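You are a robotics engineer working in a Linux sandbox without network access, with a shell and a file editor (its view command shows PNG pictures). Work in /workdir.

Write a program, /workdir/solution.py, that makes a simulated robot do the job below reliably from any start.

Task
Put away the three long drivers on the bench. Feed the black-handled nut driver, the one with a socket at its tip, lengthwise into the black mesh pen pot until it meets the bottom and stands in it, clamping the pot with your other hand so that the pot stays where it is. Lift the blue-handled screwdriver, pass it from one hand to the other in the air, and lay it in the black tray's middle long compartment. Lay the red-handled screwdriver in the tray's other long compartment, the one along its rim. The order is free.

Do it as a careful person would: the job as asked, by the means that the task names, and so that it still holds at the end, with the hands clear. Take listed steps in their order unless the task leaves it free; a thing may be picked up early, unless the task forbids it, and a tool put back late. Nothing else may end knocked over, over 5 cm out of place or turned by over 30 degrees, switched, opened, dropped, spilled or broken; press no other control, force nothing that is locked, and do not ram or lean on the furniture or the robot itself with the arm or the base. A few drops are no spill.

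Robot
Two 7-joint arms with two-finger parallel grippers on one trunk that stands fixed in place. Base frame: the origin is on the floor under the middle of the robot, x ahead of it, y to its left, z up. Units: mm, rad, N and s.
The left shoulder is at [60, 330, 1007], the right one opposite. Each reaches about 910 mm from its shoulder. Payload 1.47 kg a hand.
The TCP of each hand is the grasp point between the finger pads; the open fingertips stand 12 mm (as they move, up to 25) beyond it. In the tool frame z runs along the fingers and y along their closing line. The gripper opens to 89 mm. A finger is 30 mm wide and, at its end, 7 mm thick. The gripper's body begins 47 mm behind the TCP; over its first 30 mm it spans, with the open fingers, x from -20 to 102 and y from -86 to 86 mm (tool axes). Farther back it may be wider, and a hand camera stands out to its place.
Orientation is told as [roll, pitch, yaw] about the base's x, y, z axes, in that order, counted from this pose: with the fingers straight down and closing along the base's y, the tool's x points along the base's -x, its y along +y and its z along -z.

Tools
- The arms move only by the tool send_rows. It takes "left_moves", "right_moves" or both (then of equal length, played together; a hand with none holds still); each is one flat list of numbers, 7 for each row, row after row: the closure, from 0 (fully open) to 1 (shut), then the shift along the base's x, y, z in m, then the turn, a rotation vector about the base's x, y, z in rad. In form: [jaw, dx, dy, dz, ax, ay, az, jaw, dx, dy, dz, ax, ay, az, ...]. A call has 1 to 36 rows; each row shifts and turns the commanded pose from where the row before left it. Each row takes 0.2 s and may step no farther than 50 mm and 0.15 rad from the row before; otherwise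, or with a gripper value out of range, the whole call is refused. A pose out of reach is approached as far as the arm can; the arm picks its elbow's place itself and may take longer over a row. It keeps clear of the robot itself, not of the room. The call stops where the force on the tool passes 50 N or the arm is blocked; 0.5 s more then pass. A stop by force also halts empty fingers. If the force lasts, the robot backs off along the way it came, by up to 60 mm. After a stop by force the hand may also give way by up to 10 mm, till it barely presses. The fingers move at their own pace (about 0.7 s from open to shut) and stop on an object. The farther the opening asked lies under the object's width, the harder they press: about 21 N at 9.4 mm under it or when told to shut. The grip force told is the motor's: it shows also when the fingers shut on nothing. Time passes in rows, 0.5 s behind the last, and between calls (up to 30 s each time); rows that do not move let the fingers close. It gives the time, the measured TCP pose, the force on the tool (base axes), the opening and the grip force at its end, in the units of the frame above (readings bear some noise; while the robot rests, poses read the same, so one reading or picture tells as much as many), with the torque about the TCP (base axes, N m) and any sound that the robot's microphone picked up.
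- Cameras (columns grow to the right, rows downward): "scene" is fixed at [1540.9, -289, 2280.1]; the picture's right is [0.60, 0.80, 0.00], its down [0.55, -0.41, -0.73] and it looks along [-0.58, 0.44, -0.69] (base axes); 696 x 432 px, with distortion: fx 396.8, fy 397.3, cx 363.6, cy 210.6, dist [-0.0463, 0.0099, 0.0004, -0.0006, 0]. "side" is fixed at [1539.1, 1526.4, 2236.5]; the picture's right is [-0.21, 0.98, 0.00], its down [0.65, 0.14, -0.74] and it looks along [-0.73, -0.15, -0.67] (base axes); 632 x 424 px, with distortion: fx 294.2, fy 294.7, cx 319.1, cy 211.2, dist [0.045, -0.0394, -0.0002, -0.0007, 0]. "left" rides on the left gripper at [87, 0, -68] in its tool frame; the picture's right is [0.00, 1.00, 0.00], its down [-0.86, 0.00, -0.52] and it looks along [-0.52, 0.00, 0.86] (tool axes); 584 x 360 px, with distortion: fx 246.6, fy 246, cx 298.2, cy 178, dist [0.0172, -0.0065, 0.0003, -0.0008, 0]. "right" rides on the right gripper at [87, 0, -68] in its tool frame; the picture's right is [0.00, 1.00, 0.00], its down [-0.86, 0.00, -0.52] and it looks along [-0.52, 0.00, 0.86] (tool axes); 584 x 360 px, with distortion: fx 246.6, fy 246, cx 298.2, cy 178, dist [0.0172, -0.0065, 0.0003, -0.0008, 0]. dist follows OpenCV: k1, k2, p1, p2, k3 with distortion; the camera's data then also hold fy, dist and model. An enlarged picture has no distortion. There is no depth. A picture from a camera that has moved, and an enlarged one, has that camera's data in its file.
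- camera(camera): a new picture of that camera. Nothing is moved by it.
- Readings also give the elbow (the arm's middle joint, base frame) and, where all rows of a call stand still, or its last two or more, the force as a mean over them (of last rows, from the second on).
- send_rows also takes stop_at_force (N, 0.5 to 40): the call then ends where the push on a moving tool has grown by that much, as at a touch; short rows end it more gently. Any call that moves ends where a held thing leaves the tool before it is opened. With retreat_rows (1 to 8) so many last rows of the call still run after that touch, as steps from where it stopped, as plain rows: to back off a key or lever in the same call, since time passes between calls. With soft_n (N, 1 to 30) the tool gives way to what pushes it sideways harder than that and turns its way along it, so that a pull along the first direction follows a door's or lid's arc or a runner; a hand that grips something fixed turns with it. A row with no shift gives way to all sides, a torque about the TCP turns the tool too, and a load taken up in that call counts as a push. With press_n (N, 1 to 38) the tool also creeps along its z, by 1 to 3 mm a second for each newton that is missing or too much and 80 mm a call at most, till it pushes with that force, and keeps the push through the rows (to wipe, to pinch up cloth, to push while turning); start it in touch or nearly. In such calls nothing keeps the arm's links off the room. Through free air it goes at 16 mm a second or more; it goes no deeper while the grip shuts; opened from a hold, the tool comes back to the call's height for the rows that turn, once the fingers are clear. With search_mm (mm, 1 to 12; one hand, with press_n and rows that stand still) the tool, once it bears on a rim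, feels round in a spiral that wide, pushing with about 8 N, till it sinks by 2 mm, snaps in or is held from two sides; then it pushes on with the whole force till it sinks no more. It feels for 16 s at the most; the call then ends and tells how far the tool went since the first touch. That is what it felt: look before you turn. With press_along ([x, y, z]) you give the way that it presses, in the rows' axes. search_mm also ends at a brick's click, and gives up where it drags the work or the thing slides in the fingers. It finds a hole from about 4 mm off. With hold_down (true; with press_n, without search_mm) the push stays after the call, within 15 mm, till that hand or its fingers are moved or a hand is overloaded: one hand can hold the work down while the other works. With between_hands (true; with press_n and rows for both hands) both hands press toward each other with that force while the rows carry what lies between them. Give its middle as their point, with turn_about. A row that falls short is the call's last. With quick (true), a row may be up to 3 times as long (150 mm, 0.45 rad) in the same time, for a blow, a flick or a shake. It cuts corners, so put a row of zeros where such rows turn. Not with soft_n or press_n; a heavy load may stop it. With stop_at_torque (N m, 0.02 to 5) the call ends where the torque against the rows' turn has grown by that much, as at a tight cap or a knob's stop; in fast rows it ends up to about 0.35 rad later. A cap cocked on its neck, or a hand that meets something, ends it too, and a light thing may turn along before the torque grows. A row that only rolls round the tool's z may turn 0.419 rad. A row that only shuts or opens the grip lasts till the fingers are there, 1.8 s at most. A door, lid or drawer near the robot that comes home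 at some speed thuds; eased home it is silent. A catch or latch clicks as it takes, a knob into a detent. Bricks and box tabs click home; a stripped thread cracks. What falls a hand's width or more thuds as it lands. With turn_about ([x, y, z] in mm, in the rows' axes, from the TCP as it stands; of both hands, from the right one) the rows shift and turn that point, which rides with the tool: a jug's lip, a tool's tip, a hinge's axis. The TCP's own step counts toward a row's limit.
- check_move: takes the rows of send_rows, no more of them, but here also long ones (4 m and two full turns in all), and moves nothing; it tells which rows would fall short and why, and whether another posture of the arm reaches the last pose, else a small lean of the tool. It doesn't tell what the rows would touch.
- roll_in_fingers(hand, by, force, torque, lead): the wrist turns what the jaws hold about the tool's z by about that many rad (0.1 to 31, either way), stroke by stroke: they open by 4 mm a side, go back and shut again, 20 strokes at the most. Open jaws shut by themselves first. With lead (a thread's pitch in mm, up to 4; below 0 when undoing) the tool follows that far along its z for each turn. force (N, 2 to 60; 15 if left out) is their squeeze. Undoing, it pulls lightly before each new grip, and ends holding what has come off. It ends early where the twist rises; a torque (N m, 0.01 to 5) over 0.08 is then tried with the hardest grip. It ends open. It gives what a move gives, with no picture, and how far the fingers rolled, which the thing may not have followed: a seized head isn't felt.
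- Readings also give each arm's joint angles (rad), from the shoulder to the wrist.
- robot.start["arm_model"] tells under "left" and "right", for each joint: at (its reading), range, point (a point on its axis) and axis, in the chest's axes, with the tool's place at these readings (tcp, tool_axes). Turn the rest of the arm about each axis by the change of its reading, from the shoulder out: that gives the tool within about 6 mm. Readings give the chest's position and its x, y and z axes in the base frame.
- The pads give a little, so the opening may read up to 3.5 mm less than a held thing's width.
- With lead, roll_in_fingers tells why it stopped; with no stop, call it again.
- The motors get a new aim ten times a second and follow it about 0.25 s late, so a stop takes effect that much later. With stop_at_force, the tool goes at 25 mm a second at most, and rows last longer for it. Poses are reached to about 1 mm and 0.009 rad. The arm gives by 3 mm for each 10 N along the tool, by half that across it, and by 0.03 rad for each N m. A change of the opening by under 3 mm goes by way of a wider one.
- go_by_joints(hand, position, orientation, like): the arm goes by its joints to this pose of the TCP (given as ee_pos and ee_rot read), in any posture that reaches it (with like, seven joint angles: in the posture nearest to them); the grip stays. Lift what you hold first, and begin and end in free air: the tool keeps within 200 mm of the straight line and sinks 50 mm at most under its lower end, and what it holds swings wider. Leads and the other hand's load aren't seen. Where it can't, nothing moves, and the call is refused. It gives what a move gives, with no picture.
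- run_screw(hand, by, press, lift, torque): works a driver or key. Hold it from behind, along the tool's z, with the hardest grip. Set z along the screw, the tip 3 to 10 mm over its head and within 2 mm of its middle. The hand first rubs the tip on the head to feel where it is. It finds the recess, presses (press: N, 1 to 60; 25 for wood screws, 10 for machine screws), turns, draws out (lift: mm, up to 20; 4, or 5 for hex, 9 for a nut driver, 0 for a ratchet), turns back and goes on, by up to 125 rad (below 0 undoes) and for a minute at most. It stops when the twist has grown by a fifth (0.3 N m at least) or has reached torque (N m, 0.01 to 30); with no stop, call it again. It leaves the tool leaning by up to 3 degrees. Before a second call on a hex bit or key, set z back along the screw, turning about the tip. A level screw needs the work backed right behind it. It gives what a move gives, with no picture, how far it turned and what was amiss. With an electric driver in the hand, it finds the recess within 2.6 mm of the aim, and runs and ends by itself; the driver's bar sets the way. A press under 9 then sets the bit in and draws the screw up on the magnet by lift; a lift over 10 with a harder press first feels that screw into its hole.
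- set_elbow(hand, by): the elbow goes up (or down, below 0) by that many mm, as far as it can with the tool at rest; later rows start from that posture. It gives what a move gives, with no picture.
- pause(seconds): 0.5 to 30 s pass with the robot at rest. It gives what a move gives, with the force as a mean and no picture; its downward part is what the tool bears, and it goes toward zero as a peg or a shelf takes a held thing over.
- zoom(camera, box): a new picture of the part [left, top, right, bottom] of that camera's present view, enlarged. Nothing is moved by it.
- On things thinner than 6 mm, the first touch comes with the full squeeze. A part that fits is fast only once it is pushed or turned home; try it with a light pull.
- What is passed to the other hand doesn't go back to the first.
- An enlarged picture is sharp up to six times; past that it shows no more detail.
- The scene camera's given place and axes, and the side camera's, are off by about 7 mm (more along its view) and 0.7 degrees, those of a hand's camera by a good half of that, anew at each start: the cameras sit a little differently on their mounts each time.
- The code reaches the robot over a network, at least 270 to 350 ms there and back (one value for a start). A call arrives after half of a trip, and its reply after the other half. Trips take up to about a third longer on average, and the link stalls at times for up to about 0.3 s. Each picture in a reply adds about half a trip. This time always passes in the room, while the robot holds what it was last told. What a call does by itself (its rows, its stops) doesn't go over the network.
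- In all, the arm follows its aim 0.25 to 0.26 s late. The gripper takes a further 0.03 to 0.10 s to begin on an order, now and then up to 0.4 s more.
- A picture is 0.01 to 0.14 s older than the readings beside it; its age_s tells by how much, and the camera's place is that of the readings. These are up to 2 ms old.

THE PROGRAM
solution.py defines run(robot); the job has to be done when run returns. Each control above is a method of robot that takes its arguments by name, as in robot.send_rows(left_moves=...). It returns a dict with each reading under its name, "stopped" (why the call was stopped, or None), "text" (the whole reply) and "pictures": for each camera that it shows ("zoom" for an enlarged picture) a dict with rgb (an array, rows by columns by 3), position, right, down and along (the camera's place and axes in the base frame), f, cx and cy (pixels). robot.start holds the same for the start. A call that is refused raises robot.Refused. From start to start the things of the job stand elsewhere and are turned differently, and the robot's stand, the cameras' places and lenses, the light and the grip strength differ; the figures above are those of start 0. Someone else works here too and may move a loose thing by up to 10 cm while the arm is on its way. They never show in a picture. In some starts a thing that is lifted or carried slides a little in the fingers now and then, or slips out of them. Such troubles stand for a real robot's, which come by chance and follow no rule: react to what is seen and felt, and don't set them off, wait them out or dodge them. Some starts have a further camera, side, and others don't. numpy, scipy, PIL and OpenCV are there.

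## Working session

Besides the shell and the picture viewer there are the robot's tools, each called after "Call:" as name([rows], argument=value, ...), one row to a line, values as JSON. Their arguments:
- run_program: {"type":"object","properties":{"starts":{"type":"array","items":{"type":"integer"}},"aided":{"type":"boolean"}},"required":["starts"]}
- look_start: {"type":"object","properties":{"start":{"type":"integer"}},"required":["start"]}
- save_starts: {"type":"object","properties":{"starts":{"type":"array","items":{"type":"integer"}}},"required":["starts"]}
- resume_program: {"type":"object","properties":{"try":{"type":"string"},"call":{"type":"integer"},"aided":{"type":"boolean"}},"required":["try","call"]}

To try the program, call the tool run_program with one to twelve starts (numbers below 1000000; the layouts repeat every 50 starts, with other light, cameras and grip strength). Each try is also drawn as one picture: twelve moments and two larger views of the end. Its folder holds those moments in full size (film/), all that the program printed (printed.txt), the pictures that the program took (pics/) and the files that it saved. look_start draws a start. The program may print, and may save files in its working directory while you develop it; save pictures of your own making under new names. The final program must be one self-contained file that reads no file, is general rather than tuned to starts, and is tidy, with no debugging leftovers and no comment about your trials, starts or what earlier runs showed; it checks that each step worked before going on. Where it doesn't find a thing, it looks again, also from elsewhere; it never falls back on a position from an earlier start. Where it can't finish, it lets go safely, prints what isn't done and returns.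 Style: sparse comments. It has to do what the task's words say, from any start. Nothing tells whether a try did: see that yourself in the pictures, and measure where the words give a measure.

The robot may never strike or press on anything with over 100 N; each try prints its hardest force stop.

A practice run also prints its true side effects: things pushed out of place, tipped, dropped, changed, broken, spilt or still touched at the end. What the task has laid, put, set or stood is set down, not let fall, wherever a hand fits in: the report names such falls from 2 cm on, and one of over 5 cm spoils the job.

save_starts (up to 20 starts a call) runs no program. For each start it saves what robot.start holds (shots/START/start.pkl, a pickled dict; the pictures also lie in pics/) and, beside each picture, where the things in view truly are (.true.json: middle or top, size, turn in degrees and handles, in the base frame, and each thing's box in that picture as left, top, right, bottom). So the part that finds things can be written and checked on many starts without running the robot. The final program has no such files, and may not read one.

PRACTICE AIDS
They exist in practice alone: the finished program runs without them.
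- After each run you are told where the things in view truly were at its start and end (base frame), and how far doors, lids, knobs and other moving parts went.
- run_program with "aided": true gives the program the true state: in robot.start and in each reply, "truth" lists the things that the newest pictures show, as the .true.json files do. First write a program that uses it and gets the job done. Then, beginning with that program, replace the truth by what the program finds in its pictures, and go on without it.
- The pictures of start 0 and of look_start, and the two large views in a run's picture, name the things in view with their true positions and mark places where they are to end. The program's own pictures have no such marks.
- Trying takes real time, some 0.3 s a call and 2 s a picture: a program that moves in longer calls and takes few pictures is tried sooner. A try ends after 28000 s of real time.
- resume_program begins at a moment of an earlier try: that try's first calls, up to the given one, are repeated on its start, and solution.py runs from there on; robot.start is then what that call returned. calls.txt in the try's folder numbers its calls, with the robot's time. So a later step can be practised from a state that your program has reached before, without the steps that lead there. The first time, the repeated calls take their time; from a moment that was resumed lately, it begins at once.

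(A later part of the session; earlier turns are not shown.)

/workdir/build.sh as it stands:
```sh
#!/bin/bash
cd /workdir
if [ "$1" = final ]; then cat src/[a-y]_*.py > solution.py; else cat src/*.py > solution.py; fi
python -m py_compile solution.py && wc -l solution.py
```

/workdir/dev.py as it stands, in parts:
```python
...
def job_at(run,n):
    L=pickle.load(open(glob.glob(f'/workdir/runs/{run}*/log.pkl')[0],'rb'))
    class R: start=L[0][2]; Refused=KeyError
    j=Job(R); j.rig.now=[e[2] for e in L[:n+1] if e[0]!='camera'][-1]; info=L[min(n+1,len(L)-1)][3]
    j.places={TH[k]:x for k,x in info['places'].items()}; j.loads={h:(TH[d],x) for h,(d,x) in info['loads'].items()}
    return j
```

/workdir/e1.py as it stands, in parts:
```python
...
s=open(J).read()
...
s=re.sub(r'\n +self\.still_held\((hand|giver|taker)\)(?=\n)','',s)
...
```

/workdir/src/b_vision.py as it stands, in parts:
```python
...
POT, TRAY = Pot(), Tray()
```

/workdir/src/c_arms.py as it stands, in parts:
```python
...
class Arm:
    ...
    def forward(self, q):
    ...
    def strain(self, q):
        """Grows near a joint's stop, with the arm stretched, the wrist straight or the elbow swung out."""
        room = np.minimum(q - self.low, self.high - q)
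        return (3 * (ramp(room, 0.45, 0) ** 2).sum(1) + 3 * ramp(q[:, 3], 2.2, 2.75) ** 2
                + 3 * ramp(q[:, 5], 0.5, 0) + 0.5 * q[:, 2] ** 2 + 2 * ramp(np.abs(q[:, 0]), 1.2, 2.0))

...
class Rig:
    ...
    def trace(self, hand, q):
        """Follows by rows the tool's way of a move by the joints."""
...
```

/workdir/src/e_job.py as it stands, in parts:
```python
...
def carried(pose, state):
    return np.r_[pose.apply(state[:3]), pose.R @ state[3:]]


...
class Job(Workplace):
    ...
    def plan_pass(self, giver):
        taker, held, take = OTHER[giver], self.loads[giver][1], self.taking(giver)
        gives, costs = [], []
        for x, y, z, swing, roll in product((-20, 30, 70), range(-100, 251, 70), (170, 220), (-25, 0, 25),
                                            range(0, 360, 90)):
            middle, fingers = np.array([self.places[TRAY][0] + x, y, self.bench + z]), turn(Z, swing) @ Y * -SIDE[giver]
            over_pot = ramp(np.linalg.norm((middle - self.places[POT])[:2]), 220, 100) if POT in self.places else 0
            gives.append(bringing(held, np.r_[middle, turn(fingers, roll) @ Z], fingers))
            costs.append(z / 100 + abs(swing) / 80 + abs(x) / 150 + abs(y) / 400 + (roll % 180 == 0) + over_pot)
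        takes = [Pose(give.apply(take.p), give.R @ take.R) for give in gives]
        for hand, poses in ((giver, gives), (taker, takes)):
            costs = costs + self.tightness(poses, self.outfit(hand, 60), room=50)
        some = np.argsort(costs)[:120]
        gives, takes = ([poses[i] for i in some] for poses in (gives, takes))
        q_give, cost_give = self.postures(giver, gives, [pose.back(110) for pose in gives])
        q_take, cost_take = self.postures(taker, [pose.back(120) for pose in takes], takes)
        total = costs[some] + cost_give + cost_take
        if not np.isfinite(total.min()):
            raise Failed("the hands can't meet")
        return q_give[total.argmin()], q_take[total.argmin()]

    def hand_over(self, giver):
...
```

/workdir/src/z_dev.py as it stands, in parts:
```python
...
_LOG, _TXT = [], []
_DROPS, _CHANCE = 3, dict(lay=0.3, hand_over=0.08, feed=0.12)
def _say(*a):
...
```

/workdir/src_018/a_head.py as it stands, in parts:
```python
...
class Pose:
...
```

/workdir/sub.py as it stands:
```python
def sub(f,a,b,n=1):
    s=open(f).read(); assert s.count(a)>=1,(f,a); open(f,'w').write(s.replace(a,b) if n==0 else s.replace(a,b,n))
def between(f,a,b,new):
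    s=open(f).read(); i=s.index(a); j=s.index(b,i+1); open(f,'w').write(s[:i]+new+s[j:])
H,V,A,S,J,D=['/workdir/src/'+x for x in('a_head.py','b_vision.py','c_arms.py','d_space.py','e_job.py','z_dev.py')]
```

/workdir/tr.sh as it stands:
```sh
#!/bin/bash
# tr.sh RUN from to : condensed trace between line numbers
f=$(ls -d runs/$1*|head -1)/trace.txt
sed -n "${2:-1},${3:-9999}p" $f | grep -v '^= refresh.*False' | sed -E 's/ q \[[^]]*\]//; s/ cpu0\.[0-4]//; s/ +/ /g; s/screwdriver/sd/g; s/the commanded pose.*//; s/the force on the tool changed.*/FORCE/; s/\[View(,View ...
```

```bash
cd /workdir; cat t_land.py; python t_land.py 022 2>&1 | tail -40
```

```text
from dev import *
import os
for f in sorted(sum([glob.glob(f'/workdir/runs/{r}*/log.pkl') for r in sys.argv[1:]],[])):
    L=pickle.load(open(f,'rb')); st=L[0][2]; T0=truth_of(L[0][2].get('truth',[])+sum([e[2].get('truth',[]) for e in L[:6]],[])); tx=T0[TRAY][0] if TRAY in T0 else np.nan
    for n,(name,k,r,info) in enumerate(L):
        if name in('camera','start','pad'): continue
        for h,(d,x) in info['loads'].items():
            if r[h+'_width']<1.2 and st[h+'_width']>=1.2:
                a=carried(tool(st,h),x); b=carried(tool(r,h),x); land=None
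                for e in L[n+1:n+40]:
                    if e[0]=='camera' and TH[d] in (T:=truth_of(e[2].get('truth',[]))): land=T[TH[d]]; break
                o=np.array([tx,0,750])
                print(os.path.basename(os.path.dirname(f)),n,d[:4],info['where'][-1][:6],name[:4],'from',(a[:3]-o).round().astype(int),'stop',(b[:3]-o).round().astype(int),b[3:].round(1),'land',None if land is None else ((land[:3]-o).round().astype(int),land[3:5].round(1)))
        st=r
022_start101 16 red  lay go_b from [-111 -107  146] stop [ -27 -125  196] [-0.6 -0.6  0.4] land (array([ -52, -166,   12]), array([-0.8,  0.6]))
022_start101 30 red  lay go_b from [ -50 -168  142] stop [ -33 -158  201] [-0.3 -0.9  0.3] land (array([ -67, -187,   43]), array([ 0.2, -1. ]))
022_start101 68 blue pick send from [-103  360   13] stop [-103  360   63] [ 0.8 -0.6 -0. ] land (array([-106,  363,   15]), array([ 0.8, -0.6]))
022_start101 102 blue lay send from [  57 -321  147] stop [  56 -319   68] [-1. -0. -0.] land (array([  59, -323,   11]), array([-1. , -0.1]))
022_start101 140 nut  pick send from [ 80 158  63] stop [ 80 158  62] [ 0.  1. -0.] land (array([ 76, 152,  15]), array([0., 1.]))
022_start101 165 nut  feed send from [ 20  57 307] stop [ -3 -75 308] [ 0.  0. -1.] land (array([-12, -78, 115]), array([0.4, 0.9]))
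022_start104 64 blue lay go_b from [-17 176 218] stop [ -52 -315  149] [ 1.  -0.  -0.1] land (array([ -65, -310,   11]), array([ 1., -0.]))
022_start104 85 blue lay send from [ -53 -315   69] stop [ -53 -315   65] [ 1.  -0.  -0.1] land (array([ -52, -310,   11]), array([ 1., -0.]))
022_start107 61 blue lay send from [ -53 -315   69] stop [ -54 -315   65] [ 1.   0.  -0.1] land (array([ -60, -319,   12]), array([1. , 0.1]))
022_start107 114 nut  feed send from [  6 -64 310] stop [  6 -62 295] [-0. -0. -1.] land (array([   4, -127,  119]), array([0.1, 1. ]))
022_start110 19 red  lay send from [  49 -240  148] stop [  50 -242   69] [-1.  -0.  -0.1] land (array([  50, -253,   19]), array([-1.,  0.]))
022_start110 36 red  lay go_b from [  50 -254  158] stop [  49 -241  148] [-1.   0.  -0.1] land (array([  48, -235,   19]), array([-1., -0.]))
022_start110 93 blue lay send from [ -53 -316  147] stop [ -53 -313   69] [ 1.  0. -0.] land (array([ -63, -309,   11]), array([ 1., -0.]))
022_start110 111 blue lay go_b from [   1 -309  150] stop [ -52 -315  149] [ 1.  0. -0.] land (array([ -48, -319,   12]), array([1., 0.]))
022_start113 22 red  lay go_b from [-27 -54 146] stop [ -51 -292  148] [ 1.   0.  -0.1] land (array([ -59, -309,   19]), array([ 1. , -0.1]))
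022_start113 73 blue hand_o go_b from [  1 210 145] stop [  0 165 164] [-0.7  0.4  0.6] land (array([-505,  265, -743]), array([-0.8,  0.6]))
022_start113 158 nut  feed go_b from [ 93  56 146] stop [-11  10 255] [-0.1  0.7 -0.7] land (array([-125,  -85,   13]), array([0.3, 1. ]))
022_start116 25 red  lay send from [  56 -192  147] stop [  54 -191   67] [-1.  -0.  -0.1] land (array([  56, -190,   19]), array([-1.,  0.]))
022_start116 46 red  lay send from [  50 -191   67] stop [  49 -192   62] [-1.  -0.  -0.1] land (array([  50, -195,   19]), array([-1.,  0.]))
022_start116 97 blue hand_o send from [-24 180 218] stop [-24 180 218] [ 1.  -0.1  0. ] land (array([-938,  406, -743]), array([-0.7, -0.7]))
022_start122 19 red  lay send from [  49 -243  148] stop [  50 -242   68] [-1.  -0.  -0.1] land (array([  49, -248,   19]), array([-1.,  0.]))
022_start122 34 red  pick send from [  48 -249   68] stop [  49 -248  147] [-1.   0.  -0.1] land (array([  34, -239,   19]), array([-1.,  0.]))
022_start122 50 red  lay go_b from [  38 -239  153] stop [  50 -242  148] [-1.  -0.  -0.1] land (array([  43, -245,   19]), array([-1.,  0.]))
022_start122 68 red  lay send from [  49 -243  149] stop [  49 -242   68] [-1.  -0.  -0.1] land (array([  49, -243,   19]), array([-1.,  0.]))
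022_start122 89 red  lay send from [  50 -243   67] stop [  50 -243   67] [-1.  -0.  -0.1] land (array([  51, -244,   19]), array([-1., -0.]))
022_start125 22 red  lay go_b from [-70 -23 145] stop [  3 -90 196] [-0.6 -0.6  0.5] land (array([   3, -163,   15]), array([-1. , -0.1]))
022_start125 40 red  lay send from [ -50 -244   68] stop [ -48 -243   62] [ 1.  -0.  -0.1] land (array([ -52, -247,   19]), array([ 1., -0.]))
022_start125 58 red  lay go_b from [  -1 -246  159] stop [  50 -242  148] [-1.  -0.  -0.1] land (array([  45, -246,   19]), array([-1. ,  0.2]))
022_start125 134 nut  pick send from [ 60 330  66] stop [ 59 330  65] [ 0.2 -1.  -0. ] land (array([ 59, 336,  15]), array([ 0.2, -1. ]))
022_start128 16 red  lay go_b from [ 76  49 145] stop [  55 -242  148] [-1.  -0.  -0.1] land (array([  54, -239,   19]), array([-1. ,  0.1]))
022_start128 36 red  lay send from [  51 -242   70] stop [  50 -242   63] [-1.   0.  -0.1] land (array([  45, -227,   14]), array([-1.,  0.]))
022_start128 205 blue pick send from [  0 161  64] stop [  0 161 146] [-1. -0. -0.] land (array([-18, -10,  16]), array([-0.9,  0.5]))
022_start128 258 nut  pick send from [ 79 158  15] stop [ 78 159  65] [ 0.  1. -0.] land (array([ 87, 157,  15]), array([-0.,  1.]))
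```

```bash
cd /workdir; python t_land.py 016 017 018 019 020 021 2>&1 | sed 's/array//g; s/  */ /g' | cut -c1-150 | awk '{print}' | tail -70
```

```text
018_start13 13 red pick send from [-112 -37 13] stop [-16 -36 124] [-0. -1. -0.1] land (([ 37, -58, 15]), ([-0.5, -0.9]))
018_start13 27 red lay go_b from [ 93 -160 208] stop [ 51 -292 148] [-1. -0. -0.1] land (([ 51, -274, 16]), ([-1., 0.]))
018_start16 13 red pick send from [-102 12 14] stop [-57 12 138] [ 0.2 1. -0.1] land (([-190, 60, -713]), ([-0.9, 0.4]))
018_start16 147 nut feed go_b from [-17 149 238] stop [ 17 125 308] [-0. 0. -1.] land (([-56, 36, 15]), ([0., 1.]))
018_start20 35 blue pick send from [-48 373 15] stop [-33 372 145] [ 1. 0.1 -0. ] land (([-31, 329, 7]), ([1. , 0.3]))
018_start20 96 nut feed send from [ 27 34 307] stop [ 26 -97 310] [ 0. 0. -1.] land (([ 10, -99, 115]), ([0.2, 1. ]))
018_start21 41 blue pick send from [-40 283 15] stop [ -1 280 130] [-0. -1. -0.] land (([ 54, 273, 12]), ([-0.4, -0.9]))
019_start25 59 blue lay send from [ -53 -318 150] stop [ -53 -317 80] [ 1. -0. -0.1] land (([ -85, -320, 11]), ([ 1., -0.]))
019_start25 77 blue lay go_b from [ -9 -323 153] stop [ -53 -317 150] [ 1. 0. -0.1] land (([ -48, -321, 12]), ([1. , 0.1]))
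019_start28 78 nut pick send from [ 81 159 14] stop [ 80 158 64] [ 0. 1. -0.] land (([ 84, 156, 15]), ([0., 1.]))
019_start29 133 blue pick send from [ 1 237 62] stop [ -1 237 141] [-1. 0. -0.] land (([-13, 211, 8]), ([-1. , 0.3]))
019_start29 146 blue pick send from [-12 212 13] stop [-11 212 64] [-0.9 0.3 -0. ] land (([-52, 133, 8]), ([-0.7, 0.7]))
019_start34 13 red pick send from [-99 136 14] stop [-100 134 64] [ 0.3 -1. -0.1] land (([-100, 137, 15]), ([ 0.3, -1. ]))
019_start34 51 blue pick send from [ -9 184 14] stop [ -9 184 62] [ 0. -1. -0.] land (([-62, 176, 8]), ([ 0.3, -0.9]))
020_start44 14 red pick send from [-83 8 65] stop [-83 7 64] [-0.2 -1. -0.1] land (([ 7, -33, 15]), ([-0.6, -0.8]))
020_start44 26 red pick send from [ 8 -33 14] stop [ 8 -33 64] [-0.6 -0.8 -0.1] land (([ 9, -33, 15]), ([-0.6, -0.8]))
020_start44 38 red pick send from [ 10 -33 14] stop [ 11 -34 64] [-0.6 -0.8 -0.1] land (([ 14, -38, 15]), ([-0.7, -0.7]))
021_start58 49 blue hand_o go_b from [-45 431 127] stop [-42 286 143] [ 1. -0.2 0.2] land (([-76, 365, 7]), ([ 0.2, -1. ]))
021_start58 114 nut feed send from [ 36 212 308] stop [ 61 78 308] [ 0. 0. -1.] land (([ 55, 67, 115]), ([0., 1.]))
021_start58 152 nut feed send from [ 36 212 308] stop [ 36 212 307] [ 0. -0. -1.] land (([-115, 313, 9]), ([ 0.7, -0.8]))
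021_start83 13 red pick send from [-82 227 14] stop [-81 226 64] [ 0.2 -1. -0.1] land (([-78, 227, 15]), ([ 0.2, -1. ]))
021_start83 34 red pick send from [-97 177 64] stop [-42 188 64] [-0.6 -0.8 -0. ] land (([-59, 186, 15]), ([-0.3, -0.9]))
```

```bash
cd /workdir; cat > t_pass.py <<'E'
from dev import *
import os,re
for run in sorted(glob.glob('runs/02[01]_*')):
    name=os.path.basename(run); txt=open(run+'/trace.txt').read().split('\n')
    i=[k for k,l in enumerate(txt) if l.startswith('> hand_over(left')][0]
    n=int(txt[i+1].split()[0]); j=job_at(name+'/../'+name,n)
    if 'left' not in j.loads: continue
    t=time.time()
    try: qg,qt=j.plan_pass('left')
    except Failed as e: print(name,e); continue
    tcp,R=j.rig.arms['left'].forward(qg[None])[:2]; s=carried(Pose(tcp[0],R[0]),j.loads['left'][1])
    print(name[4:],(s[:3]-[j.places[TRAY][0],0,750]).round(),s[3:].round(1),j.places[TRAY][0].round(),j.rig.arms['left'].strain(qg[None]).round(2),j.rig.arms['right'].strain(qt[None]).round(2))
E
python t_pass.py > v/p0.txt; cp src/e_job.py /tmp/e_job.bak; python - <<'E'
from sub import *
sub(J,"product((-20, 30, 70), range(-100, 251, 70)","product((-20, 15, 50), range(-100, 251, 70)")
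sub(J,"abs(swing) / 80 + abs(x) / 150 + ","abs(swing) / 80 - x / 150 + ")
E
python t_pass.py > v/p1.txt; paste v/p0.txt v/p1.txt | sed 's/  */ /g'
```

```text
start36 [ 70. 180. 170.] [-1. 0. 0.] 451.0 [0.01] [0.03]	start36 [ 50. 180. 170.] [-0.9 -0.4 -0. ] 451.0 [0.06] [0.04]
start37 [ 70. 110. 170.] [-1. -0. 0.] 500.0 [0.01] [0.02]	start37 [ 50. 110. 170.] [-1. -0. 0.] 500.0 [0.01] [0.02]
start38 [-20. 250. 170.] [ 1. -0. -0.] 450.0 [0.] [0.12]	start38 [ 50. 250. 220.] [ 1. 0. -0.] 450.0 [0.] [0.02]
start39 [ 30. 250. 170.] [-1. 0. 0.] 451.0 [0.] [0.02]	start39 [ 15. 250. 170.] [-1. 0. 0.] 451.0 [0.] [0.04]
start40 [ -20. -100. 170.] [-1. 0. 0.] 551.0 [0.02] [0.]	start40 [ -20. -100. 170.] [-1. 0. 0.] 551.0 [0.02] [0.]
start41 [-20. 250. 170.] [ 1. -0. -0.] 455.0 [0.] [0.1]	start41 [ 50. 250. 170.] [ 1. -0. -0.] 455.0 [0.] [0.03]
start42 [-20. 180. 220.] [ 1. -0. -0.] 501.0 [0.] [0.08]	start42 [ 50. 250. 170.] [ 0.9 0.4 -0. ] 501.0 [0.] [0.06]
start43 [ 30. 110. 170.] [-1. 0. 0.] 502.0 [0.01] [0.02]	start43 [ 50. 40. 170.] [-1. 0. 0.] 502.0 [0.01] [0.01]
start44 [-20. 180. 170.] [ 1. 0. -0.] 501.0 [0.] [0.05]	start44 [ 50. 40. 220.] [ 1. -0. 0.] 501.0 [0.02] [0.01]
start45 [-20. 40. 170.] [ 1. -0. -0.] 501.0 [0.01] [0.19]	start45 [ 50. 180. 170.] [ 1. 0. -0.] 501.0 [0.01] [0.02]
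start46 [ 30. 180. 220.] [-1. 0. 0.] 450.0 [0.] [0.02]	start46 [ 50. 180. 220.] [-1. -0. -0.] 450.0 [0.01] [0.02]
start47 [-20. 250. 170.] [ 1. -0. 0.] 451.0 [0.] [0.12]	start47 [ 50. 180. 220.] [ 1. -0. -0.] 451.0 [0.] [0.01]
start48 [-20. 250. 170.] [-0.9 0.4 -0. ] 551.0 [0.01] [0.07]	start48 [ 50. 180. 220.] [-1. 0. 0.] 551.0 [0.01] [0.03]
start49 [ 70. 110. 170.] [ 1. 0. -0.] 550.0 [0.02] [0.03]	start49 [ 50. 110. 170.] [-1. -0. -0.] 550.0 [0.01] [0.03]
start50 [-20. 180. 170.] [ 1. 0. -0.] 551.0 [0.01] [0.02]	start50 [-20. 180. 170.] [ 1. 0. -0.] 551.0 [0.01] [0.02]
start51 [ 30. 180. 170.] [0.9 0.4 0. ] 451.0 [0.1] [0.04]	start51 [ 50. 110. 170.] [0.9 0.4 0. ] 451.0 [0.07] [0.03]
start53 [-20. 180. 220.] [ 1. -0. -0.] 500.0 [0.] [0.08]	start53 [ 50. 180. 220.] [ 1. -0. 0.] 500.0 [0.01] [0.02]
start58 [-20. 250. 170.] [ 1. -0. -0.] 502.0 [0.] [0.03]	start58 [ 50. -100. 220.] [-1. 0. 0.] 502.0 [0.02] [0.]
start59 [-20. 250. 220.] [-1. -0. -0.] 500.0 [0.] [0.03]	start59 [ 50. -100. 220.] [-1. -0. 0.] 500.0 [0.03] [0.]
start66 [-20. 180. 220.] [ 1. -0. -0.] 501.0 [0.] [0.08]	start66 [ 50. 180. 220.] [ 1. 0. -0.] 501.0 [0.01] [0.02]
start79 [ 70. 110. 170.] [-1. -0. 0.] 451.0 [0.02] [0.02]	start79 [ 50. 110. 170.] [-1. 0. 0.] 451.0 [0.12] [0.02]
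start80 [ 30. 250. 220.] [-1. -0. 0.] 451.0 [0.01] [0.03]	start80 [ 50. 250. 220.] [-1. -0. 0.] 451.0 [0.] [0.03]
start82 [ 30. 110. 170.] [-1. 0. 0.] 550.0 [0.01] [0.03]	start82 [ 50. 110. 170.] [-1. -0. 0.] 550.0 [0.01] [0.03]
start83 [ 70. 180. 170.] [-1. 0. 0.] 448.0 [0.01] [0.03]	start83 [ 50. 180. 220.] [ 1. -0. -0.] 448.0 [0.04] [0.02]
```

```bash
cd /workdir; cp /tmp/e_job.bak src/e_job.py; python - <<'E'
from sub import *
sub(J,"costs.append(z / 100 + abs(swing) / 80 + abs(x) / 150 + abs(y) / 400 + (roll % 180 == 0) + over_pot)","costs.append(z / 100 + abs(swing) / 80 + abs(x - 30) / 200 + abs(y) / 400 + (roll % 180 == 0) + over_pot)")
E
python t_pass.py | sed 's/  */ /g' | cut -c1-50 | paste - - -; cat resume.py; grep -n "" runs/022_start128/calls.txt | sed -n 36,48p | cut -c1-120
```

```text
start36 [ 70. 180. 170.] [-1. 0. 0.] 451.0 [0.01] 	start37 [ 70. 110. 170.] [-1. -0. 0.] 500.0 [0.01]	start38 [-20. 250. 170.] [ 1. -0. -0.] 450.0 [0.] 
start39 [ 30. 250. 170.] [-1. 0. 0.] 451.0 [0.] [0	start40 [ -20. -100. 170.] [-1. 0. 0.] 551.0 [0.02	start41 [ 30. 250. 170.] [ 1. -0. -0.] 455.0 [0.] 
start42 [ 30. 180. 220.] [1. 0. 0.] 501.0 [0.] [0.	start43 [ 30. 110. 170.] [-1. 0. 0.] 502.0 [0.01] 	start44 [ 30. 40. 220.] [1. 0. 0.] 501.0 [0.01] [0
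start45 [ 30. 180. 170.] [ 1. -0. 0.] 501.0 [0.01]	start46 [ 30. 180. 220.] [-1. 0. 0.] 450.0 [0.] [0	start47 [ 30. 180. 220.] [1. 0. 0.] 451.0 [0.] [0.
start48 [ 30. 180. 220.] [-1. 0. 0.] 551.0 [0.] [0	start49 [ 70. 110. 170.] [ 1. 0. -0.] 550.0 [0.02]	start50 [-20. 180. 170.] [ 1. 0. -0.] 551.0 [0.01]
start51 [ 70. 110. 170.] [ 0.9 0.4 -0. ] 451.0 [0.	start53 [ 30. 180. 220.] [ 1. -0. -0.] 500.0 [0.] 	start58 [-20. 250. 170.] [ 1. -0. -0.] 502.0 [0.] 
start59 [ 30. 250. 220.] [-1. -0. 0.] 500.0 [0.] [	start66 [ 30. 180. 220.] [ 1. -0. -0.] 501.0 [0.01	start79 [ 70. 110. 170.] [-1. -0. 0.] 451.0 [0.02]
start80 [ 30. 250. 220.] [-1. -0. 0.] 451.0 [0.01]	start82 [ 30. 110. 170.] [-1. 0. 0.] 550.0 [0.01] 	start83 [ 70. 180. 170.] [-1. 0. 0.] 448.0 [0.01] 
"""resume.py RUN N file_with_body : builds solution.py that resumes from call N of RUN and runs the body (job, robot)"""
import sys,glob,pickle,base64,subprocess
run,n=sys.argv[1],int(sys.argv[2]); body=open(sys.argv[3]).read()
L=pickle.load(open(glob.glob(f'/workdir/runs/{run}*/log.pkl')[0],'rb'))
st=L[0][2]; info=L[min(n+1,len(L)-1)][3]
keep={k:v for k,v in st.items() if k not in('pictures','truth')}
import numpy as np
keep['pictures']={h:{k:(np.zeros((1,1,3),np.uint8) if k=='rgb' else v) for k,v in st['pictures'][h].items()} for h in('left','right')}
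now={k:v for k,v in [e[2] for e in L[:n+1] if e[0]!='camera'][-1].items() if k not in('pictures','truth')}
blob=base64.b64encode(pickle.dumps((keep,now,info,st['pictures']['left']['rgb'].shape))).decode()
src=''.join(open(f).read() for f in sorted(glob.glob('/workdir/src/*.py')))
src+=f'''
import base64 as _b
def _body(job, robot):
'''+''.join('    '+l+'\n' for l in body.splitlines())+f'''
def run(robot):
    st, now, info, shape = _pk.loads(_b.b64decode("{blob}"))
    for p in st['pictures'].values(): p['rgb'] = np.zeros(shape, np.uint8)
    class R:
        start, Refused = st, robot.Refused
        def __getattr__(s, name): return getattr(robot, name)
    spy = _Spy(R()); spy.n = {n}
    job = _JOB[0] = Job(spy)
    TH = {{t.name: t for t in (*DRIVERS, POT, TRAY)}}
    job.rig.now = now
    _LOG.extend([('pad', {{}}, now, info)] * {n})
    job.places = {{TH[k]: x for k, x in info['places'].items()}}
    job.loads = {{h: (TH[d], x) for h, (d, x) in info['loads'].items()}}
    job.rig.jaw = dict(info.get('jaw', {{h: 1.0 if now[h + '_grip_force'] > 5 else 1 - now[h + '_width'] / FULL_OPEN for h in HANDS}}))
    job.bench = info.get('bench', job.bench)
    for h in HANDS:
        job.rig.cameras[h] = HandCamera(st['pictures'][h]); job.rig.cameras[h].offset = info['offs'][h]
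        job.rig.cameras[h].calibrate = lambda p: None
    try: _body(job, spy)
    except Exception as e:
        _say(_tb.format_exc()); print('EXC', repr(e)[:200])
    finally:
        open('trace.txt', 'w').write('\\n'.join(_TXT) + '\\n')
        _pk.dump(_LOG, open('log.pkl', 'wb'))
'''
open('/workdir/solution.py','w').write(src); compile(src,'s','exec'); print('ok')
36:36 76.8 s send_rows
37:37 77.1 s camera
38:38 78.9 s send_rows
39:39 80.7 s send_rows
40:40 83.0 s send_rows
41:41 85.8 s send_rows
42:42 88.1 s send_rows
43:43 89.7 s go_by_joints
44:44 90.0 s camera
45:45 92.3 s send_rows
46:46 93.6 s go_by_joints
47:47 93.9 s camera
48:48 97.1 s go_by_joints
```

```bash
cd /workdir; sed -i 's/^_DROPS, _CHANCE = 3,/_DROPS, _CHANCE = 0,/' src/z_dev.py; awk 'length>120{print FILENAME": "FNR}' src/[a-y]_*.py; echo "job.origins[CROSS]=job.places[CROSS]; print(job.put_away(CROSS))" > body.txt; python resume.py 022_start128 43 body.txt
```

```text
ok
```

Call:
resume_program(try="022_start128", call=47, aided=true)

```text
start 128: the program ran to its end; ended at 138 s after 24 calls; force stops 0; side effects: screwdriver was dropped, not set down; cross screwdriver was let fall 12 cm into its place; picture: runs/023_start128/film.png
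truly, at the start (base frame, mm): pen pot middle [522.0, -66.0, 799.0], turned -177.0 degrees; nut driver middle [630.0, 220.0, 765.0], turned 90.0 degrees; instrument stand middle [124.0, 2170.0, 1025.0], turned 0.0 degrees; flat screwdriver middle [553.0, 265.0, 765.0], turned 93.0 degrees; tool tray top [550.0, -316.0, 754.0], turned 0.0 degrees; cross screwdriver middle [576.0, 54.0, 765.0], turned 174.0 degrees; tool tray top [550.0, -243.0, 754.0], turned 0.0 degrees; tool tray middle [550.0, -320.0, 767.0], turned 0.0 degrees
truly, at the end (base frame, mm): pen pot middle [522.0, -66.0, 799.0], turned -177.0 degrees; nut driver middle [630.0, 220.0, 765.0], turned 90.0 degrees; instrument stand middle [124.0, 2170.0, 1025.0], turned 0.0 degrees; flat screwdriver middle [553.0, 265.0, 765.0], turned 93.0 degrees; tool tray top [550.0, -314.0, 754.0], turned 0.0 degrees; cross screwdriver middle [548.0, -241.0, 764.0], turned 177.0 degrees; tool tray top [550.0, -241.0, 754.0], turned 0.0 degrees; tool tray middle [550.0, -318.0, 767.0], turned 0.0 degrees; bolt middle [701.0, -240.0, 759.0], turned 95.0 degrees; wide capacitor middle [730.0, -290.0, 763.0], turned -10.0 degrees; worn eraser middle [749.0, -350.0, 755.0], turned 40.0 degrees; spare rectifier board middle [750.0, -428.0, 770.0], turned 12.0 degrees; bolt middle [715.0, -165.0, 759.0], turned 25.0 degrees; tall capacitor middle [708.0, -110.0, 765.0], turned -90.0 degrees; sponge middle [760.0, -530.0, 766.0]; slim capacitor middle [785.0, -140.0, 762.0], turned -50.0 degrees
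True
```

```bash
cd /workdir; ./tr.sh 023_start128 1 80 150; ./build.sh
```

```text
= in_place(red sd) -> False 
> stow(red sd)
> pick(red sd,{'right': 0},{89.0: 0, 33.0: 1, 55.0: 2, 124.0: 5})
= plan_pick(red sd,{'right': 0},{89.0: 0, 33.0: 1, 55.0: 2, 124.0: 5}) -> [right,[124.00,-1,0,[-0. 0.12 -0.99],15.00],[ 0.11 -0. 0.03 2.23 0.15 0.84 0
 44 go_b right t96 [ 516. -245.9 911.9] w 88.9 89.1 F [0.5, 0.9, -0.4] g 0.1 
 45 send right t99 [ 515.7 -245.8 912.2] w 88.9 14.6 F [-0.5, 0.4, 0.7] g 0.1 
 46 camera right
= follow(red sd,) -> 2.18 [ 594.16 -226.74 768.33 -1. -0. -0.06] cpu0.5
 47 send right t102 [ 518.7 -235.6 832.8] w 88.9 14.6 F [0.2, -0.1, 1.0] g 0.0 
 48 camera right
= follow(red sd,) -> 0.59 [ 594.19 -226.78 768.89 -1. -0. -0.05] cpu0.5
 49 send right t107 [ 521. -229.6 783.4] w 88.9 14.6 F [-0.8, -0.6, -0.6] g 0.1 
 50 send right t109 [ 521.2 -229.2 783.7] w 88.9 6.2 F [-0.8, 0.1, -1.0] g 27.1 
 51 send right t110 [ 521.8 -229.5 792.8] w 88.9 6.2 F [-0.6, -0.3, -0.7] g 27.3 
 52 send right t112 [ 521.7 -229.5 792.6] w 88.9 6.2 F [-0.4, 0.1, 0.1] g 26.9 
 53 send right t114 [ 521.3 -229.9 843.1] w 88.9 6.2 F [-0.2, -0.4, -0.8] g 27.0 
 54 send right t116 [ 521.4 -229.4 922.2] w 88.9 6.2 F [0.1, 0.6, -0.5] g 27.5 
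 55 camera right
= check_load(right,) -> 15.34 [74.15 -0. 13.87 -1. 0. -0.01]
> lay(right)
= plan_lay(right) -> [[-1,0,0,0],[ 0.15 0.04 0.04 2.19 -0.02 0.85 0.2 ]] 
 56 go_b right t118 [ 525. -241.7 907.2] w 88.9 6.2 F [0.2, -0.2, -0.3] g 27.0 
 57 camera right
= check_load(right,) -> 0.67 [74.45 -0. 13.95 -1. -0. -0. ]
= plan_lay(right,[-1]) -> [[-1,0,0,0],[ 0.15 0.04 0.04 2.19 -0.02 0.85 0.2 ]] 
 58 send right t122 [ 523.2 -242.2 827.5] w 88.9 6.2 F [0.2, 0.1, -1.2] g 27.1 
 59 camera right
= check_load(right,) -> 1.58 [75.12 -0. 13.15 -1. -0. 0.01]
 60 send right t124 [ 522.9 -241. 822.6] w 88.9 6.2 F [-1.2, 0.5, -0.6] g 27.2 
 61 send right t127 [ 523.6 -241.9 784.2] w 88.9 6.2 F [0.0, 0.4, 0.0] g 27.1 stopped in row 11 (right hand): FORCE
 62 send right t129 [ 523.1 -242.3 783.9] w 88.9 10.9 F [0.6, -1.0, -0.3] g 0.1 
 63 send right t132 [ 516.3 -243. 914. ] w 88.9 10.9 F [0.4, 0.1, -0.9] g 0.2 
 64 send right t134 [ 516.3 -242.9 914.1] w 88.9 88.4 F [-0.3, 0.5, -0.3] g 0.0 
> inspect(tray,red sd)
 65 send right t136 [ 516.3 -242.9 914.1] w 88.9 88.4 F [-0.8, 0.3, -0.2] g 0.1 
 66 go_b right t138 [ 485.9 -320.5 1040. ] w 88.9 88.4 F [0.5, -0.4, -0.8] g 0.1 
 67 camera right
= follow(tray,) -> 2.95 [ 549.71 -317.02 750.34 -0. ]
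= follow(red sd,,0.30) -> 6.58 [ 598.51 -243.09 768.1 -1. 0.03 -0.06]
= in_place(red sd) -> True 
1678 solution.py
```

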